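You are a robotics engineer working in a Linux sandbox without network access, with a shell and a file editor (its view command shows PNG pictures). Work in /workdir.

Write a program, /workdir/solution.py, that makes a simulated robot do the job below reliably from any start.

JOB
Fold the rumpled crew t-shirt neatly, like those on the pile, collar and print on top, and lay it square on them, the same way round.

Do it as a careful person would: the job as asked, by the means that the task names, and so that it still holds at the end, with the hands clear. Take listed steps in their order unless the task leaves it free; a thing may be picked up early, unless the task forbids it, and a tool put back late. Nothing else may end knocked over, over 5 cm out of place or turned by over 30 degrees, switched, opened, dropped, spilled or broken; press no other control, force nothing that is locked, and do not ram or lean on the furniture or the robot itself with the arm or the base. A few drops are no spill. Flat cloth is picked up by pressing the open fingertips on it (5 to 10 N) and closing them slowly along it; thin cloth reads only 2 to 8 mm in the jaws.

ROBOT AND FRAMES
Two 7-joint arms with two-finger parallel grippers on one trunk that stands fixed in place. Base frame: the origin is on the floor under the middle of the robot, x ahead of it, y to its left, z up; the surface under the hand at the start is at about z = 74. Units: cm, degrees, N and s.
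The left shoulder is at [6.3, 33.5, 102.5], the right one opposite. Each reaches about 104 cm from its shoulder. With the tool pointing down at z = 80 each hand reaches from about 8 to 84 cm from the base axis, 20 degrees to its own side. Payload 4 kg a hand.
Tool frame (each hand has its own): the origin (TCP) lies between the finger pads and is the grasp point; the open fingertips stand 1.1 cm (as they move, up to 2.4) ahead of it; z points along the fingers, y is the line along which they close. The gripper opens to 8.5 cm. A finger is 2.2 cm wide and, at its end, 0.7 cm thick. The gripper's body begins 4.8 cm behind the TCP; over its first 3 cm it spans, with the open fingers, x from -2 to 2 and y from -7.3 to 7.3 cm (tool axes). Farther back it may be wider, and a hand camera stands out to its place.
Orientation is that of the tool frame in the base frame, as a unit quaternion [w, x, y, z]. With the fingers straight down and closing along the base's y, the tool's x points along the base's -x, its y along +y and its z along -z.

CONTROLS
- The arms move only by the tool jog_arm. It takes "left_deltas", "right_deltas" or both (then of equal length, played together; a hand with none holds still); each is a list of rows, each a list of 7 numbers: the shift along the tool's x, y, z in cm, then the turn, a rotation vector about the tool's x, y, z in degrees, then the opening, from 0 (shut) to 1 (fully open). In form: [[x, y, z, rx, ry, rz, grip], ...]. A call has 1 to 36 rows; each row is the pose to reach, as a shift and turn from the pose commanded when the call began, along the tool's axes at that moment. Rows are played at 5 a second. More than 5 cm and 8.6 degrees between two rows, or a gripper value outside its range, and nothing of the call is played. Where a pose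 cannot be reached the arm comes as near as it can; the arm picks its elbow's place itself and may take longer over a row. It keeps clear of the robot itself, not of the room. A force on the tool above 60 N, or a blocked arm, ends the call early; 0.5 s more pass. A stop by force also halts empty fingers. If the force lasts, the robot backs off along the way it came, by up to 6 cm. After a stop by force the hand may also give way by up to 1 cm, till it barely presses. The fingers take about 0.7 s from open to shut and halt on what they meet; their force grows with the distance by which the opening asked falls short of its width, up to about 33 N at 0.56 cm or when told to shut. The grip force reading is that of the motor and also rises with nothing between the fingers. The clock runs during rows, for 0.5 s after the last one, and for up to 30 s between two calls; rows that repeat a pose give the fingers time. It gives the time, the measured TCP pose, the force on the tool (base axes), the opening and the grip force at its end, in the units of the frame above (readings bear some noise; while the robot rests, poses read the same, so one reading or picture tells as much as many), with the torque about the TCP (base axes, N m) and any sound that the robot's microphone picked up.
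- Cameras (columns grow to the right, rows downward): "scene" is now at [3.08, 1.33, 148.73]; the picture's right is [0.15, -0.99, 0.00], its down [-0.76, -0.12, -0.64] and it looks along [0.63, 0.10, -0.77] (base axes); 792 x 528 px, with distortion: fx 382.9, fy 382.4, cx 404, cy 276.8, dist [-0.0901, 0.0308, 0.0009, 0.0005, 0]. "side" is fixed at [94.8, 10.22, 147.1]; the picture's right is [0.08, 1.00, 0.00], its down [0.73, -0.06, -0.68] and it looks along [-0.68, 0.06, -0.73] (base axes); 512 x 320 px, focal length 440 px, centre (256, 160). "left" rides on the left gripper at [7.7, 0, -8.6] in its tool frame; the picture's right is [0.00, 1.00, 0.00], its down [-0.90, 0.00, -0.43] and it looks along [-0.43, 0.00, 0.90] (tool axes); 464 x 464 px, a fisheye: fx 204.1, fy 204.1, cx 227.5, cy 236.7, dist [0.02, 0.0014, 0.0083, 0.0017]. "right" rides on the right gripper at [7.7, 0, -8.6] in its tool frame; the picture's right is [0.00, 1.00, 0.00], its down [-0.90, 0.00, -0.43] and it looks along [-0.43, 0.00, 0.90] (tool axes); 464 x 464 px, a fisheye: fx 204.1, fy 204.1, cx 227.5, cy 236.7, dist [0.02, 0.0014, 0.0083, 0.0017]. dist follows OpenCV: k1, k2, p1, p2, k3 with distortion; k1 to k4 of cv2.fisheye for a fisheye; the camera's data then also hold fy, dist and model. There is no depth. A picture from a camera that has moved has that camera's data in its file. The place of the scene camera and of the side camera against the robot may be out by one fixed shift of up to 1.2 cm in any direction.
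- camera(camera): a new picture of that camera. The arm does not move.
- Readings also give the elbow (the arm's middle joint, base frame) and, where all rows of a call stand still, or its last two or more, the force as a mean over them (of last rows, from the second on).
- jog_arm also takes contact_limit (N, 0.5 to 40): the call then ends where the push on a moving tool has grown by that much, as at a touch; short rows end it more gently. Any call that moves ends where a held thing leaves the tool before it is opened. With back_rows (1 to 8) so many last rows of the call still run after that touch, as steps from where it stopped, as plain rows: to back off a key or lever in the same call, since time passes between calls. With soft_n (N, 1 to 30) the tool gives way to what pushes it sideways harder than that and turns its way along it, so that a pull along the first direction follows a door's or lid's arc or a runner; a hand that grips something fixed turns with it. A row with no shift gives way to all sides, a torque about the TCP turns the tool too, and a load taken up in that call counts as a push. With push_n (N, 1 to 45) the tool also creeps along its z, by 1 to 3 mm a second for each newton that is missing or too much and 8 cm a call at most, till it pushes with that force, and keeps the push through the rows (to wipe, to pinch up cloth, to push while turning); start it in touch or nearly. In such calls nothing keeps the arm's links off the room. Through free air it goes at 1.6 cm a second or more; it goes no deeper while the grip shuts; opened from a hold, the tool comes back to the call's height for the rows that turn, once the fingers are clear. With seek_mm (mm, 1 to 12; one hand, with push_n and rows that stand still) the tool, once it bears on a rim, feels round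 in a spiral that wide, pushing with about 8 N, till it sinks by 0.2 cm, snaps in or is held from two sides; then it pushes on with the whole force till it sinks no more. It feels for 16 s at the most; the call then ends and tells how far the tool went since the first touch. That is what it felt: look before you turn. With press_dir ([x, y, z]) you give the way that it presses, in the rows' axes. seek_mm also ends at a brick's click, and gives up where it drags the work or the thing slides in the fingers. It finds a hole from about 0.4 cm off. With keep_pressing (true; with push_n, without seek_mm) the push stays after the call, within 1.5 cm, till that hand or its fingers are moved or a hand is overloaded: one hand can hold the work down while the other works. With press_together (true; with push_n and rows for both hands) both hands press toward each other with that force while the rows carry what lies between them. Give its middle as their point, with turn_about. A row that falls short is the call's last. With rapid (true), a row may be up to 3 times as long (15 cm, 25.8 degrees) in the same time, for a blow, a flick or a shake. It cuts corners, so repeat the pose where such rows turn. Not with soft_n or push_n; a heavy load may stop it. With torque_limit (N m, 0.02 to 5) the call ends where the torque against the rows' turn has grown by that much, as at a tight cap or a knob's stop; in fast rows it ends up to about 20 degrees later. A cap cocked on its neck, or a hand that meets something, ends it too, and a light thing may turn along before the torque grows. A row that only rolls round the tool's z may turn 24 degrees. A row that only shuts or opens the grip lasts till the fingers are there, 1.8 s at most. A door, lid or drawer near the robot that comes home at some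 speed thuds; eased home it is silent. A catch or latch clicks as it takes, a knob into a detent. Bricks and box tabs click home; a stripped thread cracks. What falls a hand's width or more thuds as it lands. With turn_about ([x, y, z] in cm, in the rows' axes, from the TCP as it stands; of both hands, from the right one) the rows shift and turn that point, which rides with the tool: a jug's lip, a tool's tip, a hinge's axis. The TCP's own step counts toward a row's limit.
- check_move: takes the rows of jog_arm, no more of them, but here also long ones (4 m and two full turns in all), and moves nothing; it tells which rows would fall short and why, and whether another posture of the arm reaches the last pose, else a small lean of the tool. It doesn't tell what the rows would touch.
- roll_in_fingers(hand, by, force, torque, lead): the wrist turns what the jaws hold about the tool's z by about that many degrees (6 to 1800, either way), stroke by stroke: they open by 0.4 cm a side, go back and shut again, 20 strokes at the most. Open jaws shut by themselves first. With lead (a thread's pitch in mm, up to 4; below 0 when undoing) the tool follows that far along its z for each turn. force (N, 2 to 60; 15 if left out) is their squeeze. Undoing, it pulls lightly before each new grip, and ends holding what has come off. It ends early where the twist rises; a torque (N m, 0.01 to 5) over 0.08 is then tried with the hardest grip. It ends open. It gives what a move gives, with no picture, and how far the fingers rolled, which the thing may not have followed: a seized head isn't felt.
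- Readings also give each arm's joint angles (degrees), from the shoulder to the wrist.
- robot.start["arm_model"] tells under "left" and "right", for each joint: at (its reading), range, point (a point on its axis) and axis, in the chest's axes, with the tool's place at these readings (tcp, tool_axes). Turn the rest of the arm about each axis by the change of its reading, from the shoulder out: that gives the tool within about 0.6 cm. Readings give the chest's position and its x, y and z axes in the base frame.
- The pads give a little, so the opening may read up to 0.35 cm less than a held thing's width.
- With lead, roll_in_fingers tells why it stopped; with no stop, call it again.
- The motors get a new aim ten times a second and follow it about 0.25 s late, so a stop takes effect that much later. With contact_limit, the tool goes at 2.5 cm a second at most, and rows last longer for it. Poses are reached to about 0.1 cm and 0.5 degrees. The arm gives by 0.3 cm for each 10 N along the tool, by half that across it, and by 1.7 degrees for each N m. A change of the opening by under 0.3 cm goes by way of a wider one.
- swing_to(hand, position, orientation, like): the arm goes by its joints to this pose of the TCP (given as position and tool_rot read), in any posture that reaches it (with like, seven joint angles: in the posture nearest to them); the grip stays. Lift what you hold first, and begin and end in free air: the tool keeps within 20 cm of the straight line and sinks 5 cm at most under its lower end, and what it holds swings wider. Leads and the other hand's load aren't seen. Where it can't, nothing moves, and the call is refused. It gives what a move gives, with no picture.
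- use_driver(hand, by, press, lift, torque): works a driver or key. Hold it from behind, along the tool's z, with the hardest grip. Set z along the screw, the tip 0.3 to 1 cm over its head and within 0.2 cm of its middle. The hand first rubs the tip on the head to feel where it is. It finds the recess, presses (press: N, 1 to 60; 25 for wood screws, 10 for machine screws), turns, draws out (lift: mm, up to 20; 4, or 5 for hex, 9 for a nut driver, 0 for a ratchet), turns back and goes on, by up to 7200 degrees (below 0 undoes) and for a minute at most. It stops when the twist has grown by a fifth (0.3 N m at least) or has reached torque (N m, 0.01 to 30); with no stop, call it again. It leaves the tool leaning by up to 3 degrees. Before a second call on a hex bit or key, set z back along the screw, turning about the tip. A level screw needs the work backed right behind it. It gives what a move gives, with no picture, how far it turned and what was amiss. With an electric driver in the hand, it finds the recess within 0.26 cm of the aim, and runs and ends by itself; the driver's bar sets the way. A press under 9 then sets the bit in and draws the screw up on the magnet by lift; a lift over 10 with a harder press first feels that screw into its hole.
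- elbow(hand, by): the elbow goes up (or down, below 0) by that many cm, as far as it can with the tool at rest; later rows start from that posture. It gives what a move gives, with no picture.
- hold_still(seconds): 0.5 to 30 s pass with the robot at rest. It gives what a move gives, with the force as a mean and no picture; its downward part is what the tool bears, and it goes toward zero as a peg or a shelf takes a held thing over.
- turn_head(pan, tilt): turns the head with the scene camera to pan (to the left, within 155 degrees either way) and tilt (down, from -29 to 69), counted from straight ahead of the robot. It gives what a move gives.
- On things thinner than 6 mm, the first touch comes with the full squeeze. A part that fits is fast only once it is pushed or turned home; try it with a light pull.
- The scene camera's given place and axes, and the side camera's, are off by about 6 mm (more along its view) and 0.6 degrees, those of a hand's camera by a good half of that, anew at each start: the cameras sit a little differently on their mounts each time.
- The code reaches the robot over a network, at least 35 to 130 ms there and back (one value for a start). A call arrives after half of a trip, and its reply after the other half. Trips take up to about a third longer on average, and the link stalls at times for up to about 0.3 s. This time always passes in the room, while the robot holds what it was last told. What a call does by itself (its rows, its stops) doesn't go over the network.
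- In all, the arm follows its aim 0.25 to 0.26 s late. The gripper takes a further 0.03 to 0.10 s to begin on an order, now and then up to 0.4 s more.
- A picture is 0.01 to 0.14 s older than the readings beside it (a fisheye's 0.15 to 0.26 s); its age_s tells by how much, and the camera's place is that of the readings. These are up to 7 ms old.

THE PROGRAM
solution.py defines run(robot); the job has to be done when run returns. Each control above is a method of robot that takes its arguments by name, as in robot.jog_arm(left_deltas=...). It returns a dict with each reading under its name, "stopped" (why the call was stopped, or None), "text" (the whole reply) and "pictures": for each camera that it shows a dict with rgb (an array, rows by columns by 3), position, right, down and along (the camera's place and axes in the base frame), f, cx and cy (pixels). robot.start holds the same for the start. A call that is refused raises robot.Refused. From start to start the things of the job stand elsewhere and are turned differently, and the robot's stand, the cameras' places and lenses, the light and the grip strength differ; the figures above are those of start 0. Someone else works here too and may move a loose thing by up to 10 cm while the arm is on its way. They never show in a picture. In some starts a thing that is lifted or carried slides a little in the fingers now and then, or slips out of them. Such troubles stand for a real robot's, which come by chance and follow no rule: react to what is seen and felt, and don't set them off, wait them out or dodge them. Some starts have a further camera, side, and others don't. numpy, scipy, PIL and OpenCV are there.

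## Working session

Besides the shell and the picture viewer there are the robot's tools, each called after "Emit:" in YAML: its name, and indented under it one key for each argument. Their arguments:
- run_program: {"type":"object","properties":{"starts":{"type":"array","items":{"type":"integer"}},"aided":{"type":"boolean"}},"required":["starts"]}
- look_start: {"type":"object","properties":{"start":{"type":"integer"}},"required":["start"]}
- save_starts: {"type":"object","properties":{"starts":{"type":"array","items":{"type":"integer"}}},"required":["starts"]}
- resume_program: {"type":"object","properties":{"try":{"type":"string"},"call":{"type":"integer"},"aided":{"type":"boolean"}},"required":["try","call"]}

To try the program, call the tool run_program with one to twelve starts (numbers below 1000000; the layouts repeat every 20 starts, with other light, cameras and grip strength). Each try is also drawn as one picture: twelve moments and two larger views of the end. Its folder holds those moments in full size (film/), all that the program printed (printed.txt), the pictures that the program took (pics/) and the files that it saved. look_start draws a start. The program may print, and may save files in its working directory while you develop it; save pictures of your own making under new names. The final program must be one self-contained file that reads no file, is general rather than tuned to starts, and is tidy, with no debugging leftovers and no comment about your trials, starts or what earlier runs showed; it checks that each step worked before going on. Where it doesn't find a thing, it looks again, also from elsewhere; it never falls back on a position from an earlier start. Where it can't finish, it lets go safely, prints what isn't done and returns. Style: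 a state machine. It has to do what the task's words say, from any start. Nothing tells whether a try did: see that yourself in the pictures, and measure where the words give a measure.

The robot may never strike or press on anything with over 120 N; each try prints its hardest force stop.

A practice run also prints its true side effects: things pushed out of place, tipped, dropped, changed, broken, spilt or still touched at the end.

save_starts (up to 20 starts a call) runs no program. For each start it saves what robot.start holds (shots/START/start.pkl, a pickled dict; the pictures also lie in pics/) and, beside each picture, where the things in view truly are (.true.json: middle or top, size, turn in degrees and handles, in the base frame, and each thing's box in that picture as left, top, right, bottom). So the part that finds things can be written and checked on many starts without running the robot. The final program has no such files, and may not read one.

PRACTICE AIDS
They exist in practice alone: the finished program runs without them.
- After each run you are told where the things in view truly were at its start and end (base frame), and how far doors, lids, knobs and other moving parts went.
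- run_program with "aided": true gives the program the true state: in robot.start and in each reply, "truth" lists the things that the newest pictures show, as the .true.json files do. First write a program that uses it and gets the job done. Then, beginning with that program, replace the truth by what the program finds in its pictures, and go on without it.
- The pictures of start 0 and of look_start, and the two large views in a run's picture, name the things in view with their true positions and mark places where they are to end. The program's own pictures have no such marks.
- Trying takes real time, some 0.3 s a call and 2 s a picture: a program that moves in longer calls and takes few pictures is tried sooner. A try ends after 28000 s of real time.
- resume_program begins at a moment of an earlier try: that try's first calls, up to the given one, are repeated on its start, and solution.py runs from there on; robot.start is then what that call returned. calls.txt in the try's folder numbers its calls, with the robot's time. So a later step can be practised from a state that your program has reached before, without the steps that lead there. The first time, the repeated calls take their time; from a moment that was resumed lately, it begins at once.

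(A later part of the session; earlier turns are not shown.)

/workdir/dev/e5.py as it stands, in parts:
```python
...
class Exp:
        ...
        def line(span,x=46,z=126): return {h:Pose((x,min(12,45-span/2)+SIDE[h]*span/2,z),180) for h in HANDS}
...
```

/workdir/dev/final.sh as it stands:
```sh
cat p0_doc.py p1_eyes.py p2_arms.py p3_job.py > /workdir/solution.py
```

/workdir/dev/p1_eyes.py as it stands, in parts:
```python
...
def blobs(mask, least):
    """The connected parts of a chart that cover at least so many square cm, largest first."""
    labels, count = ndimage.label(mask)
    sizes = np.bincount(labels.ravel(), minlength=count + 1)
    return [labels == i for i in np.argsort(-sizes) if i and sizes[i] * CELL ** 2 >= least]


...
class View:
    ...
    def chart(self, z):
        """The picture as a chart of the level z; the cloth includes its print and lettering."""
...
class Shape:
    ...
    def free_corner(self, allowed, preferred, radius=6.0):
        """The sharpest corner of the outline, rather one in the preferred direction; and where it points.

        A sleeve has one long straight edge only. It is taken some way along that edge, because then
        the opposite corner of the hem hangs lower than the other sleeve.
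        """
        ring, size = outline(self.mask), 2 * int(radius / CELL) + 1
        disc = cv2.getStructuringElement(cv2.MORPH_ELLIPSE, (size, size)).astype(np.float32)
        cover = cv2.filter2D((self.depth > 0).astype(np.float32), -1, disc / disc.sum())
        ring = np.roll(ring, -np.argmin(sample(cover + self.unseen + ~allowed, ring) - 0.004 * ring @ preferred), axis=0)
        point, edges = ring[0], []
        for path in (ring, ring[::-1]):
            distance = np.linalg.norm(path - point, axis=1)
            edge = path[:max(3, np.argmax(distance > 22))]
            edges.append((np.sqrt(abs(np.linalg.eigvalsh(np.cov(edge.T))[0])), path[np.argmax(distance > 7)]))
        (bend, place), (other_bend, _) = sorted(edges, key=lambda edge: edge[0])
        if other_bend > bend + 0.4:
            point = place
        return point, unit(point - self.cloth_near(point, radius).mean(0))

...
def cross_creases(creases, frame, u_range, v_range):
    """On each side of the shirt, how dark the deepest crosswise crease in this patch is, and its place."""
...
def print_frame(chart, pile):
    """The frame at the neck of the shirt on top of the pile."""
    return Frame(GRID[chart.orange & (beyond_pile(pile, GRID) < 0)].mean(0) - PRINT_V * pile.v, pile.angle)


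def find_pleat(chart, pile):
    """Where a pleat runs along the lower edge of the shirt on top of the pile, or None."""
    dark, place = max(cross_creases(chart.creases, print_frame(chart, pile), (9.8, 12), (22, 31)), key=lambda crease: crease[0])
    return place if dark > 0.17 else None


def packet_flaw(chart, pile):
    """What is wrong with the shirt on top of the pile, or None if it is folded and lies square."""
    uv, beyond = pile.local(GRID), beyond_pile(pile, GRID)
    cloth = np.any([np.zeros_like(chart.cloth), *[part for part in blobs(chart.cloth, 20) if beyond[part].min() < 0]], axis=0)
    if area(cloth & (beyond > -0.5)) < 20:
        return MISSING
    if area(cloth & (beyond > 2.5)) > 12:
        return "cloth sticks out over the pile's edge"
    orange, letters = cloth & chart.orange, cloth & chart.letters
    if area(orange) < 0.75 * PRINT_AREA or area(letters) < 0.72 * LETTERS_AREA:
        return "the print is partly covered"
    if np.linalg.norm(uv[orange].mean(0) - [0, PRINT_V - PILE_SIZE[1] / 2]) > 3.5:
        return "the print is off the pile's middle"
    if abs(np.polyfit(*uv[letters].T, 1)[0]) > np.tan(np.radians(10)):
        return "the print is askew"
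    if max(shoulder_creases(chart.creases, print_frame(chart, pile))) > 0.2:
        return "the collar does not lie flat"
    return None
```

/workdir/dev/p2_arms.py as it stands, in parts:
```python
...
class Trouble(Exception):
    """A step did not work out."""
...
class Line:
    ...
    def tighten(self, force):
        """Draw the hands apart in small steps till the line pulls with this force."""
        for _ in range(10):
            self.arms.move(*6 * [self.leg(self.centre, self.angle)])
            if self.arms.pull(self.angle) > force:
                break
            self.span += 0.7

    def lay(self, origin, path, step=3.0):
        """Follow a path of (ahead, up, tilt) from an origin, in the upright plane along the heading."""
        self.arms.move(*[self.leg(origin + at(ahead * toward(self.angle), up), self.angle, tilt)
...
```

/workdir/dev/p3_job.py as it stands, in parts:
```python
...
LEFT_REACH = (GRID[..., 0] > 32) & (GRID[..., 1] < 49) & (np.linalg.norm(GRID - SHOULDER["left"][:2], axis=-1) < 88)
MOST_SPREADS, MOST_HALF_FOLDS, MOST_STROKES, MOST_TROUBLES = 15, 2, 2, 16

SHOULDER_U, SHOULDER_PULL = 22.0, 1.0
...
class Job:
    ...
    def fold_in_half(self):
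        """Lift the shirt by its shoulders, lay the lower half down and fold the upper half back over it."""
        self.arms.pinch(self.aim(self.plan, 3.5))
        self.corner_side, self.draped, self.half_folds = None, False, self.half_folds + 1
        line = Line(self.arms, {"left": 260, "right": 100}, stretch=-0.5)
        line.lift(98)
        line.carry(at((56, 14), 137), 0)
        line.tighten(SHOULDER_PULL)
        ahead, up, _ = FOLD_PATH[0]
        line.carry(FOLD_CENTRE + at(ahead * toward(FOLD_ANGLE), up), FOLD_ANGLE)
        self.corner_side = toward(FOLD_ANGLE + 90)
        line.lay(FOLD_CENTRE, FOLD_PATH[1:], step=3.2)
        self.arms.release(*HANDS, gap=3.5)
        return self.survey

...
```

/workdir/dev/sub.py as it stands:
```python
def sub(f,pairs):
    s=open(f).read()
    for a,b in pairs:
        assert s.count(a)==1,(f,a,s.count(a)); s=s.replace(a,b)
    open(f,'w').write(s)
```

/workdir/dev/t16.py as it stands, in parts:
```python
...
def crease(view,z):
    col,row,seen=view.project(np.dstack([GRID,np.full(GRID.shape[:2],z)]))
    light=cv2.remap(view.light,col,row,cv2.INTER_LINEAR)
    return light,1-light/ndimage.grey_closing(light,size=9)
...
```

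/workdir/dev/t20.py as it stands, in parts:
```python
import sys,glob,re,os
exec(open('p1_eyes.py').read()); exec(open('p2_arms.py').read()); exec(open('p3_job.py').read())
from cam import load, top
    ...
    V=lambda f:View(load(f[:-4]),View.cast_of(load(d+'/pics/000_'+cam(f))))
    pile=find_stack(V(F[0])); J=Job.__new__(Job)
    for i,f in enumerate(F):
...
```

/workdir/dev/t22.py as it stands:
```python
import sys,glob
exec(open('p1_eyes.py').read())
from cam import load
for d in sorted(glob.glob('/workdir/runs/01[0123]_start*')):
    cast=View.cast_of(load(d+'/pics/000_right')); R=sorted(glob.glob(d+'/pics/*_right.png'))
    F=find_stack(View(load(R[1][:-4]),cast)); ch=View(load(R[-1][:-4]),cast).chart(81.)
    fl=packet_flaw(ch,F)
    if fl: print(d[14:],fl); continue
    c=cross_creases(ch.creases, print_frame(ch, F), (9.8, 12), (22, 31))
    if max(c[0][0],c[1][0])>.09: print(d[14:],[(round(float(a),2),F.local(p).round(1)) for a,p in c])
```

View /tmp/a.png

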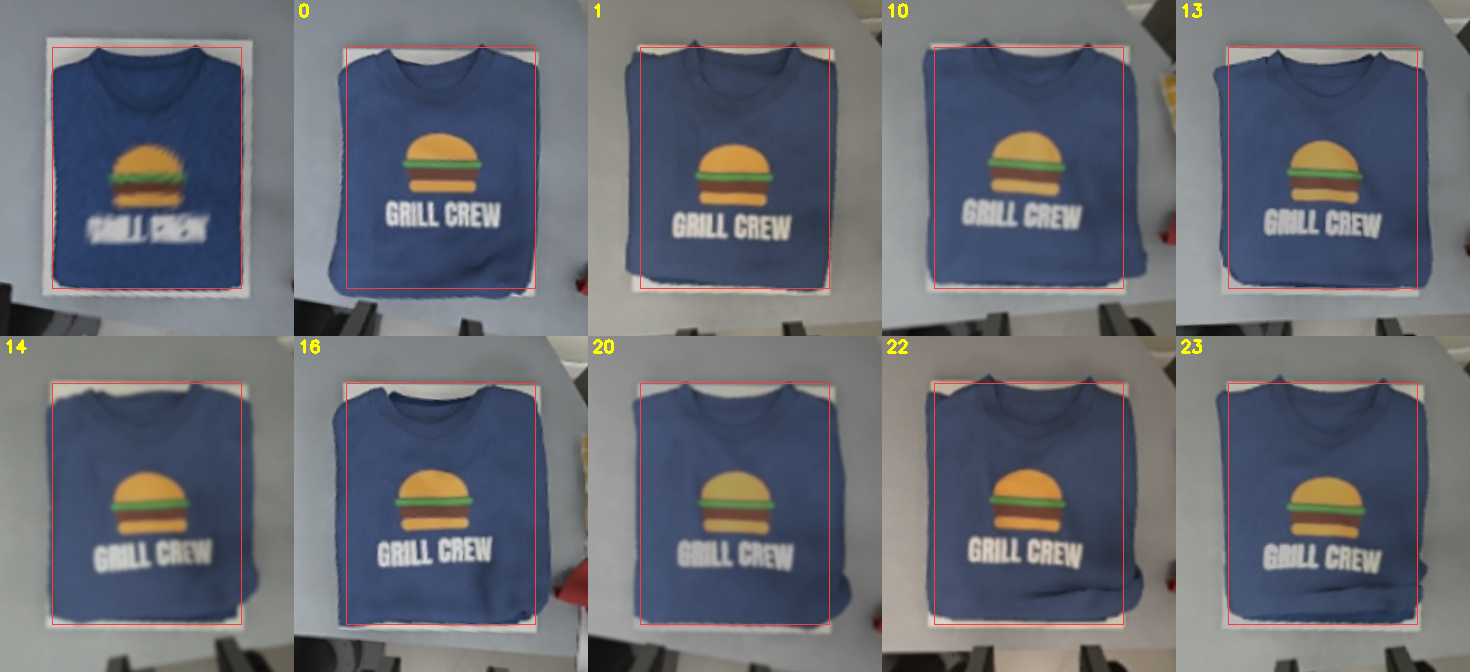

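```bash
cd /workdir/dev; cat > e17.py <<'EOF'
from sub import sub
sub('p1_eyes.py',[
('''        A sleeve has one long straight edge only. It is taken some way along that edge, because then
        the opposite corner of the hem hangs lower than the other sleeve.
''','''        A sleeve has one long straight edge only. One that points to the left is taken some way along
        that edge, so that the opposite corner of the hem hangs lower than the other sleeve.
'''),
("path[np.argmax(distance > 7)]","path[np.argmax(distance > 5.5)]"),
("        if other_bend > bend + 0.4:\n","        if other_bend > bend + 0.4 and place[1] < point[1] - 3:\n"),
])
sub('p2_arms.py',[
('''                break
            self.span += 0.7
''','''                return
            self.span += 0.7
        raise Trouble("the cloth between the hands stays slack")
'''),
])
sub('p3_job.py',[
('''        line.tighten(SHOULDER_PULL)
''','''        # A line that stays slack ends at a cuff, which is a good corner to spread the shirt from.
        self.fresh_corner = True
        line.tighten(SHOULDER_PULL)
        self.fresh_corner = False
'''),
("MOST_TROUBLES = 15, 2, 2, 16","MOST_TROUBLES = 20, 2, 2, 16"),
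])
EOF
python3 e17.py; sh final.sh; timeout 500 python3 t20.py >/dev/null; sed -n '/^# -* the job/,$p' ../solution.py
```

```text
# ---------------------------------------------------------------- the job

PARK = {"left": Pose((48, 40, 124), 180), "right": Pose((50, -37, 120), 180)}
POSTURE = {"left": [-12, 8, -3, 68, 0, 100, 0], "right": [-50, 22, -45, 70, 15, 95, -10]}
INWARD_YAW = {"left": 270, "right": 90}
LEFT_REACH = (GRID[..., 0] > 32) & (GRID[..., 1] < 49) & (np.linalg.norm(GRID - SHOULDER["left"][:2], axis=-1) < 88)
MOST_SPREADS, MOST_HALF_FOLDS, MOST_STROKES, MOST_TROUBLES = 20, 2, 2, 16

SHOULDER_U, SHOULDER_PULL = 22.0, 1.0
FOLD_CENTRE, FOLD_ANGLE = np.array([58.0, 17.0, TABLE_Z]), 40.0
FOLD_PATH = [(-19, 63, 0), (-14, 55, 0), (10, 45, 0), (17, 30, 0), (15, 26, 0), (-9.5, 5, 0), (-11.5, 1.5, 0)]
SIDE_U, SIDE_GAP, SIDE_INSET, ALL_LAYERS = 14.5, 7.5, 2.0, 0.39
PILE_PATH = [(7, 52, 0), (5, 47, 0), (-15.8, 29, 0), (-13.8, 26, 0), (8.2, 7, -30), (11.7, 2.5, -30)]
PAT_SPOTS = [(11, 14), (-11, 14), (-11, -9), (11, -9)]


class Job:
    """A state machine: every state does one step and returns the next state, or None at the end."""

    def __init__(self, robot):
        self.robot, self.arms = robot, Arms(robot)
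        self.cast = {name: View.cast_of(picture) for name, picture in robot.start["pictures"].items()}
        self.pile = self.scene = self.shape = self.plan = None
        self.corner_side = self.corner_yaw = None
        self.ready = self.fresh_corner = self.draped = self.on_pile = False
        self.spreads = self.half_folds = self.strokes = self.troubles = 0

    def run(self):
        state = self.get_ready
        while state:
            print(state.__name__.replace("_", " "))
            try:
                state = state()
            except (Trouble, self.robot.Refused) as trouble:
                print("  trouble:", trouble)
                self.troubles += 1
                if state == self.give_up:
                    return
                state = self.recover if self.troubles <= MOST_TROUBLES else self.give_up

    # ---- shared steps

    def look(self, camera):
        return View(self.robot.camera(camera=camera)["pictures"][camera], self.cast[camera])

    def see_shirt(self, camera, z=TABLE_Z + 0.3):
        return Shape(self.look(camera), self.pile, z)

    def park(self):
        """Take both hands up and aside. The left arm comes back from the right by its joints, clear of the wall."""
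        arms, self.ready = self.arms, False
        left = arms.pose("left")
        if left.position[1] < 0:
            arms.move({"left": Pose(at(left.position, max(100, left.position[2])), lean=left.lean), "right": PARK["right"]})
            arms.swing("left", PARK["left"], POSTURE["left"])
        arms.move(PARK)
        for hand in HANDS:
            if np.abs(np.subtract(arms.reading[hand + "_joint angles"], POSTURE[hand])[:3]).max() > 55:
                arms.swing(hand, PARK[hand], POSTURE[hand])
        arms.tuck_elbow()
        self.ready = True

    def locate_pile(self):
        """Look for the pile with the right hand's camera; if it has not been seen yet, also from elsewhere."""
        self.pile = find_stack(self.look("right")) or self.pile
        for shift in ((6, 12, 6), (-6, -6, 6), (10, -6, 0)):
            if self.pile is None:
                self.arms.move({"right": Pose(np.add(PARK["right"].position, shift))})
                self.pile = find_stack(self.look("right"))
        if self.pile is None:
            raise Trouble("the pile is not in sight")

    def pinch_tip(self, hand, point, direction, yaw):
        """Pinch a corner of the cloth, after a close look at it."""
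        self.arms.hover({hand: touch_pose(hand, point, yaw, 4.0)})
        tip = self.see_shirt(hand, TABLE_Z + 1).tip_near(point, direction)
        if tip is None:
            raise Trouble("the corner is not where it was seen")
        self.arms.pinch({hand: touch_pose(hand, tip - 1.4 * direction, yaw, 4.0)})

    def aim(self, grips, gap):
        """Bring both hands over their (point, yaw, least lean) and correct the points by a close look."""
        self.arms.hover({hand: touch_pose(hand, point, yaw, gap, lean) for hand, (point, yaw, lean) in grips.items()})
        drifts = {hand: self.see_shirt(hand).drift_from(self.shape, grips[hand][0]) for hand in HANDS}
        if all(drift is None for drift in drifts.values()):
            raise Trouble("the shirt is not where it was seen")
        return {hand: touch_pose(hand, point + drifts[OTHER[hand] if drifts[hand] is None else hand], yaw, gap, lean)
                for hand, (point, yaw, lean) in grips.items()}

    def trail_onto_table(self, hand):
        """Lift the shirt clear by one hand and lay it out long, so that a corner points to the right."""
        arms, left = self.arms, hand == "left"
        arms.move({hand: arms.above(hand, 105)})
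        arms.move({hand: Pose((54, -10, 140), 180)})
        arms.tuck_elbow()
        self.corner_side, self.draped, self.on_pile = toward(-90), False, False
        arms.move({hand: Pose((54, 10 if left else 0, 149))}, {hand: Pose((60, 42 if left else 25, 84))})
        arms.release(hand)

    # ---- states

    def get_ready(self):
        for hand in HANDS:
            self.arms.swing(hand, PARK[hand], POSTURE[hand])
        self.arms.take(self.robot.turn_head(pan=3, tilt=46))
        return self.survey

    def survey(self):
        """See how far the shirt has got, and choose the next step."""
        self.park()
        if not self.on_pile:
            self.locate_pile()
        self.scene = self.look("scene")
        self.shape = Shape(self.scene, self.pile)
        if area(self.shape.mask & LEFT_REACH) < 150:
            if self.on_pile:
                return self.inspect
            self.shape = max((self.see_shirt(hand) for hand in HANDS), key=lambda shape: area(shape.mask))
            if area(self.shape.mask & LEFT_REACH) < 150:
                raise Trouble("the shirt is not in sight")
        self.on_pile = False
        self.plan = self.side_fold_plan()
        if self.plan:
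            return self.fold_sides_onto_pile
        self.plan = self.shoulder_plan()
        if self.plan and self.half_folds < MOST_HALF_FOLDS:
            return self.fold_in_half
        return self.take_corner if self.spreads < MOST_SPREADS else self.give_up

    def take_corner(self):
        """Pinch a corner of the shirt with the left hand."""
        point, direction = self.choose_corner()
        # The hand turns the corner till it points to the left, so that it is not twisted.
        turn = (210 - heading(direction)) % 360 - 120
        self.pinch_tip("left", point, direction, np.clip(180 - turn, 15, 300))
        self.corner_yaw = np.clip(self.arms.pose("left").yaw + turn, 150, 210)
        self.corner_side, self.draped, self.fresh_corner = None, False, True
        return self.spread

    def spread(self):
        """Let the opposite corner trail out, take it too, pull the shirt taut and drape it over the table."""
        arms, yaws = self.arms, {"left": self.corner_yaw, "right": 180}
        self.spreads, self.half_folds = self.spreads + 1, 0
        arms.move({"left": arms.above("left", 95)},
                  {"left": Pose((52, 12, 150), yaws["left"]), "right": Pose(gap=4)}, {"left": Pose((60, 43, 119))})
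        arms.check_hold("left")

        shape = self.see_shirt("scene")
        trail = shape.cloth_near([52, 0], 28)
        if len(trail) < 30:
            raise Trouble("the shirt does not hang by a corner")
        point = trail[np.argmin(trail[:, 1])]
        direction = unit(unit(point - shape.cloth_near(point, 6).mean(0)) + toward(-90))
        self.pinch_tip("right", point, direction, nearest_yaw(heading(direction), 200))

        def across(span, x=46, z=126):
            return {hand: Pose((x, min(12, 45 - span / 2) + SIDE[hand] * span / 2, z), yaws[hand]) for hand in HANDS}

        span = np.linalg.norm(arms.position("left") - arms.position("right"))
        arms.move({"right": arms.above("right", 90)}, across(span))
        while arms.pull() < 2.2 and span < 76:
            arms.check_hold(*HANDS)
            span += np.clip(66 - span, 3.5, 6)
            arms.move(across(span))
        span -= 0.8 * max(0.0, arms.pull() - 1.2)
        arms.tuck_elbow()
        self.draped, self.fresh_corner = True, False
        arms.move(across(span, 40, 124), across(span, 82, 85), across(span, 88, 77.5))
        arms.release(*HANDS, gap=5)
        return self.survey

    def fold_in_half(self):
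        """Lift the shirt by its shoulders, lay the lower half down and fold the upper half back over it."""
        self.arms.pinch(self.aim(self.plan, 3.5))
        self.corner_side, self.draped, self.half_folds = None, False, self.half_folds + 1
        line = Line(self.arms, {"left": 260, "right": 100}, stretch=-0.5)
        line.lift(98)
        line.carry(at((56, 14), 137), 0)
        # A line that stays slack ends at a cuff, which is a good corner to spread the shirt from.
        self.fresh_corner = True
        line.tighten(SHOULDER_PULL)
        self.fresh_corner = False
        ahead, up, _ = FOLD_PATH[0]
        line.carry(FOLD_CENTRE + at(ahead * toward(FOLD_ANGLE), up), FOLD_ANGLE)
        self.corner_side = toward(FOLD_ANGLE + 90)
        line.lay(FOLD_CENTRE, FOLD_PATH[1:], step=3.2)
        self.arms.release(*HANDS, gap=3.5)
        return self.survey

    def fold_sides_onto_pile(self):
        """Lift the shirt along one side fold, so that this side hangs behind; lay the other side down first."""
        arms = self.arms
        grips, off_middle = self.plan
        arms.pinch(self.aim(grips, SIDE_GAP), force=9)
        if min(arms.reading[hand + "_finger_gap"] for hand in HANDS) < ALL_LAYERS:
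            raise Trouble("the pinch missed the lower layers")
        line = Line(arms, {"left": 90, "right": 95}, stretch=1.0)
        line.splay["right"] = 15 * toward(50)
        line.lift(96)
        # The left hand turns its end backward, so that the folded edge cannot curl over the print.
        line.yaws["left"], line.splay = 72, {"left": 12 * toward(-90), "right": 8 * toward(90)}
        line.carry(at((58, 12), 128), 10)
        before, now = find_stack(self.scene), find_stack(self.look("scene"))
        if before and now and np.linalg.norm(now.origin - before.origin) > 1.5:
            self.pile = Frame(self.pile.origin + now.origin - before.origin, self.pile.angle + now.angle - before.angle)
        origin, angle = at(self.pile.world([0, off_middle - 0.6]), PILE_Z), self.pile.angle - 90
        self.corner_side, self.on_pile, self.strokes = None, True, 0
        line.carry(at((54, -4), 131), 70)
        line.left_outward = 3
        ahead, up, _ = PILE_PATH[0]
        line.carry(origin + at(ahead * toward(angle), up), angle)
        arms.take(self.robot.hold_still(seconds=1.0))
        line.lay(origin, PILE_PATH[1:])
        arms.release(*HANDS, gap=3.5)
        return self.pat_flat

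    def pat_flat(self):
        """Press the corners of the folded shirt down."""
        self.park()
        for spot in PAT_SPOTS:
            pose = touch_pose("right", self.pile.world(spot), 180, 3.0, level=PILE_Z + 0.5)
            self.arms.move({"right": pose.raised(9)})
            self.arms.press({"right": pose}, force=6)
            self.arms.move({"right": pose.raised(9)})
        return self.inspect

    def inspect(self):
        """Check the shirt on the pile from straight above."""
        self.arms.move({"right": Pose(at(self.pile.origin - [9, 0], 120))})
        chart = self.look("right").chart(PILE_Z + 2.3)
        flaw = packet_flaw(chart, self.pile)
        self.plan = None if flaw else find_pleat(chart, self.pile)
        if self.plan is not None and self.strokes < MOST_STROKES:
            return self.stroke_out_pleat
        self.park()
        if flaw is None:
            print("done: the shirt is folded and lies square on the pile")
            return None
        print("  flaw:", flaw)
        return self.give_up if flaw == MISSING or self.spreads > MOST_SPREADS - 5 else self.take_off_pile

    def stroke_out_pleat(self):
        """Set the fingertips on the cloth beyond a pleat and draw it toward the pile's edge."""
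        self.strokes += 1
        start = self.pile.local(self.plan) + [0, 1.8]
        pose = touch_pose("right", self.pile.world(start), 180, 3.0, level=PILE_Z + 1.0)
        self.arms.move({"right": pose.raised(9)})
        self.arms.press({"right": pose}, force=3)
        stroke = np.clip(PILE_SIZE[1] / 2 - 1 - start[1], 2, 5) * self.pile.v
        self.arms.move({"right": Pose(self.arms.position("right") + at(stroke, 0), lean=pose.lean)}, step=1.0)
        self.arms.move({"right": self.arms.above("right", PILE_Z + 12)})
        return self.pat_flat

    def take_off_pile(self):
        """Pinch the shirt's top layers and bring it back to the table."""
        spot = [(-7, 3), (7, 3), (0, 9), (0, -4)][self.troubles % 4]
        pose = {"right": touch_pose("right", self.pile.world(spot), 180, 6.0, level=PILE_Z + 1.0)}
        self.arms.hover(pose)
        self.arms.pinch(pose)
        self.trail_onto_table("right")
        return self.survey

    def recover(self):
        """Put down whatever is still held, and start again from a fresh look; a good corner gets a second try."""
        arms = self.arms
        again, self.fresh_corner = self.fresh_corner and arms.holds("left"), False
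        if again:
            arms.release("right")
            arms.move({"right": PARK["right"]})
            return self.spread
        aloft = [hand for hand in HANDS if arms.holds(hand) and arms.position(hand)[2] > TABLE_Z + 14][:1]
        free = [hand for hand in HANDS if hand not in aloft]
        arms.release(*free)
        if aloft:
            arms.move({hand: PARK[hand] for hand in free})
            self.trail_onto_table(aloft[0])
        return self.survey if self.ready else self.get_ready

    def give_up(self):
        print("NOT DONE: the shirt is not folded and lying square on the pile")
        self.arms.release(*HANDS)
        self.park()

    # ---- reading the shirt's state

    def choose_corner(self):
        """A corner for the left hand to take, and the direction in which it points."""
        mask, side = self.shape.mask, self.corner_side
        if self.draped:
            # It hung from the corners at the far edge. Which of the others brings the print up depends on the side shown.
            near = LEFT_REACH & (GRID[..., 0] < GRID[mask][:, 0].max() - 15)
            if (near & mask).any():
                return self.shape.free_corner(near, toward(160 if area(self.shape.print) > 5 else 200))
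        if side is None:
            views = [self.look(camera) for camera in ("scene", *HANDS)]
            foot, crown = (np.all([Shape(view, self.pile, TABLE_Z + z).mask for view in views], axis=0) for z in (0.3, 7))
            mask = foot if area(foot) > 0.4 * area(mask) else mask
            middle = GRID[crown if area(crown) > 30 else mask].mean(0)
        cloth = GRID[mask & LEFT_REACH]
        if not len(cloth):
            raise Trouble("the shirt is out of reach")
        if side is None:
            point = cloth[np.argmax(np.linalg.norm(cloth - middle, axis=1))]
            return point, unit(point - middle)
        point = cloth[np.argmax(cloth @ side)]
        return point, unit(unit(point - self.shape.cloth_near(point, 6).mean(0)) + side)

    def shoulder_plan(self):
        """Where to pinch the shoulders, if the shirt lies open with its print up; else None."""
        shape = self.shape
        if area(shape.mask) < 1400 or area(shape.print) < 0.15 * PRINT_AREA:
            return None
        frame, misfit = find_collar(shape)
        if misfit > 0.55 or not -100 < frame.angle < 60:
            return None
        if np.linalg.norm(frame.local(GRID[shape.print].mean(0)) - [0, PRINT_V]) > 6:
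            return None
        grips = {}
        for hand in HANDS:
            inward = frame.angle - SIDE[hand] * 26
            seam = shape.edge_near(frame.world([SIDE[hand] * SHOULDER_U, collar_line(SHOULDER_U)]), toward(inward))
            if seam is None or beyond_pile(self.pile, seam) < 4.5:
                return None
            grips[hand] = (seam + 1.2 * toward(inward), INWARD_YAW[hand] + inward, 0)
        return grips

    def side_fold_plan(self):
        """Where to pinch a side fold and how far that is off the shirt's middle, if it lies folded in half."""
        fold = find_fold(self.shape, FOLD_ANGLE)
        if fold is None:
            return None
        frame, length = fold
        if abs(length - PILE_SIZE[1]) > 5 or abs(frame.angle - FOLD_ANGLE) > 15 or area(self.shape.mask) < 1550:
            return None
        if min(shoulder_creases(self.shape.creases, frame)) > 0.26:
            return None
        first, last = max(8.0, 2 * length - SHIRT_LENGTH + 4), length - SIDE_INSET
        grips = {"left": (frame.world([-SIDE_U, last]), frame.angle, 0),
                 "right": (frame.world([-SIDE_U, first]), frame.angle + 12, 20)}
        return grips, (first + last - length) / 2


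def run(robot):
    Job(robot).run()Traceback (most recent call last):
  File "/workdir/dev/t20.py", line 15, in <module>
    pl=J.shoulder_plan()
  File "<string>", line 324, in shoulder_plan
AttributeError: 'Job' object has no attribute 'pile'
```

View /tmp/a.png

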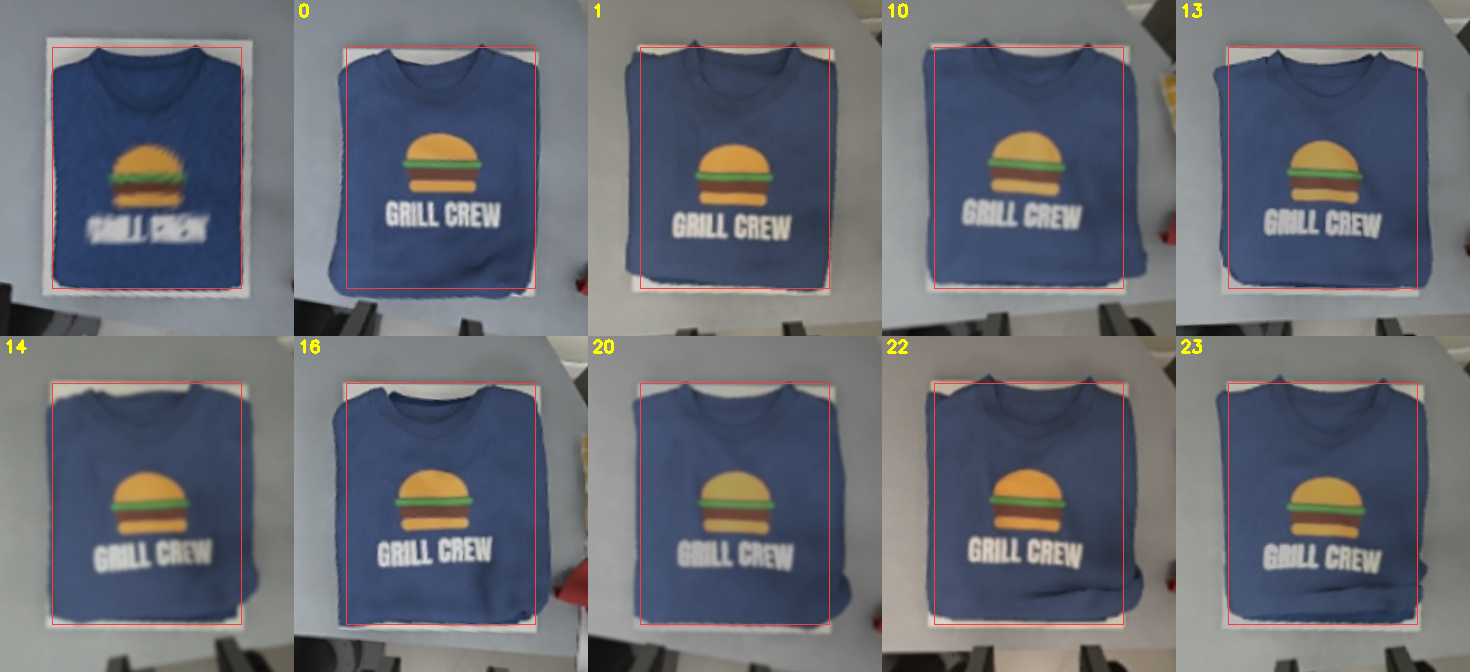

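```bash
cd /workdir/dev; python3 - <<'EOF'
from sub import sub
sub('p3_job.py',[("            # It hung from the corners at the far edge. Which of the others brings the print up depends on the side shown.\n",
"            # It hung from the far corners. The side it shows tells which near corner will bring the print up.\n")])
EOF
sed -i 's/J=Job.__new__(Job)/J=Job.__new__(Job); J.pile=pile/' t20.py seq.py t17.py; sed -i "s/^for d in .*/for d in [f'\/workdir\/runs\/016_start{n}' for n in (0,3,5,8,14,16,20,22)]:/" t20.py; sh final.sh; timeout 500 python3 t20.py | cut -c1-150;  timeout 60 python3 dry2.py 0 54 -34 0 1 | tail -30; awk 'length>125' ../solution.py | wc -l
```

```text
/workdir/runs/016_start0 181 {'left': (array([52.79342749,  2.11294485]), 289.70017954747584, 0), 'right': (array([ 83.4051828 , -29.51779629]), 161.7
/workdir/runs/016_start0 193 {'left': (array([52.85197509,  1.75988106]), 290.0205937743759, 0), 'right': (array([ 83.88437013, -28.43601381]), 162.02
/workdir/runs/016_start3 153 {'left': (array([56.88504851, -4.54080987]), 294.8121038375099, 0), 'right': (array([ 91.06034792, -29.61840201]), 166.81
/workdir/runs/016_start20 286 {'left': (array([52.1716213,  3.7925241]), 288.0040474629051, 0), 'right': (array([ 82.2323306 , -26.94372025]), 160.004
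get ready
survey
take corner
  corner [90. 45.]
spread
survey
fold in half
  trouble: the cloth between the hands stays slack
recover
spread
survey
fold sides onto pile
  !! arms near 16.8 L 2.6 [39.0, -38.0, 114.0] R 0.7 [26.0, -44.0, 123.0] tcp [38.0, -46.0, 106.0] relbow [34.0, -48.0, 130.0]
pat flat
inspect
stroke out pleat
pat flat
inspect
done: the shirt is folded and lies square on the pile
2
```

View /tmp/a.png

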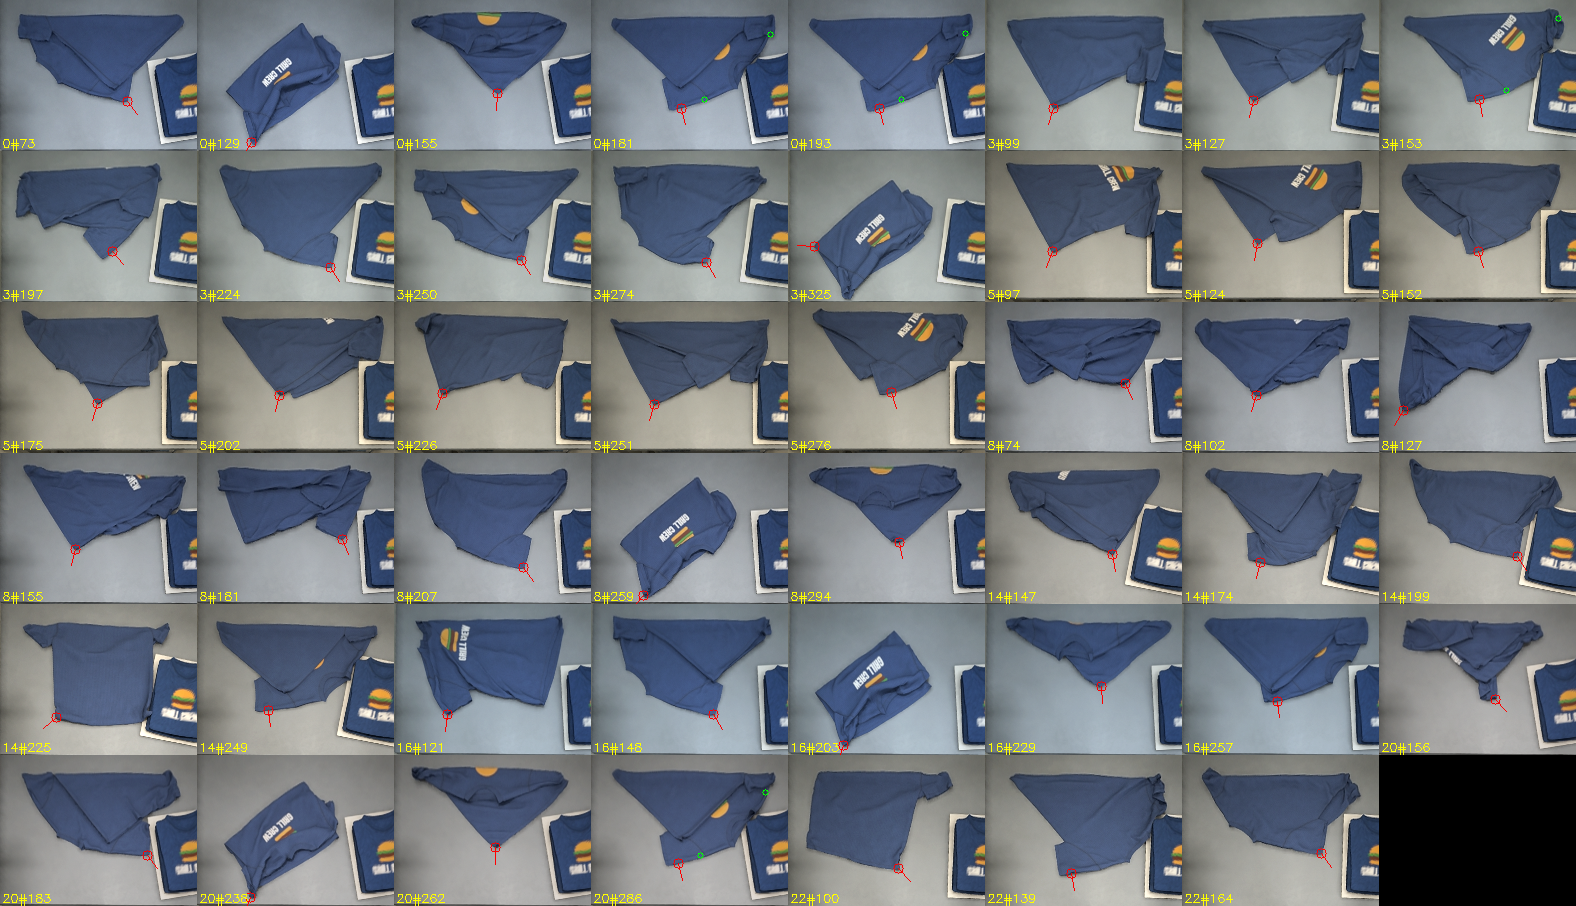

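```bash
cd /workdir/dev; awk 'length>122 {print FILENAME": "$0}' p1_eyes.py p2_arms.py p3_job.py; python3 - <<'EOF'
from sub import sub
sub('p1_eyes.py',[
('''    dark, place = max(cross_creases(chart.creases, print_frame(chart, pile), (9.8, 12), (22, 31)), key=lambda crease: crease[0])
''','''    creases = cross_creases(chart.creases, print_frame(chart, pile), (9.8, 12), (22, 31))
    dark, place = max(creases, key=lambda crease: crease[0])
'''),
('''    cloth = np.any([np.zeros_like(chart.cloth), *[part for part in blobs(chart.cloth, 20) if beyond[part].min() < 0]], axis=0)
''','''    parts = [part for part in blobs(chart.cloth, 20) if beyond[part].min() < 0]
    cloth = np.any([np.zeros_like(chart.cloth), *parts], axis=0)
''')])
EOF
sh final.sh; timeout 400 python3 t22.py; timeout 60 python3 dry2.py 0 54 -34 0 1 | tail -3; cp ../solution.py final_v17.py; grep -n "open(\|log(\|truth" ../solution.py
```

```text
p1_eyes.py:     dark, place = max(cross_creases(chart.creases, print_frame(chart, pile), (9.8, 12), (22, 31)), key=lambda crease: crease[0])
p1_eyes.py:     cloth = np.any([np.zeros_like(chart.cloth), *[part for part in blobs(chart.cloth, 20) if beyond[part].min() < 0]], axis=0)
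p2_arms.py:             effort = np.maximum.reduce([effort, shifts / step, np.degrees((turns[:-1].inv() * turns[1:]).magnitude()) / 7.5])
p3_job.py:             arms.move({"left": Pose(at(left.position, max(100, left.position[2])), lean=left.lean), "right": PARK["right"]})
010_start13 nothing new lies on the pile
010_start16 [(0.29, array([10.9, 11.8])), (0.03, array([-10.7,   9.8]))]
010_start20 [(0.36, array([10.5, 11.9])), (0.02, array([-11.1,   9.7]))]
010_start22 the collar does not lie flat
011_start8 [(0.11, array([10.1,  7.5])), (0.02, array([-11.5,   8. ]))]
012_start11 nothing new lies on the pile
012_start17 [(0.12, array([10.5,  5. ])), (0.04, array([-11.1,  11.3]))]
012_start6 cloth sticks out over the pile's edge
012_start9 [(0.1, array([9.4, 9. ])), (0.02, array([-12.2,   9.5]))]
013_start321 nothing new lies on the pile
013_start708 [(0.39, array([9.8, 9.9])), (0.02, array([-11.8,   6.4]))]
pat flat
inspect
done: the shirt is folded and lies square on the pile
93:        self.blue = np.log(rgb[..., 2] / rgb[..., 0]) - cast
101:        return float(np.median(np.log(rgb[:, 2] / rgb[:, 0])))
```

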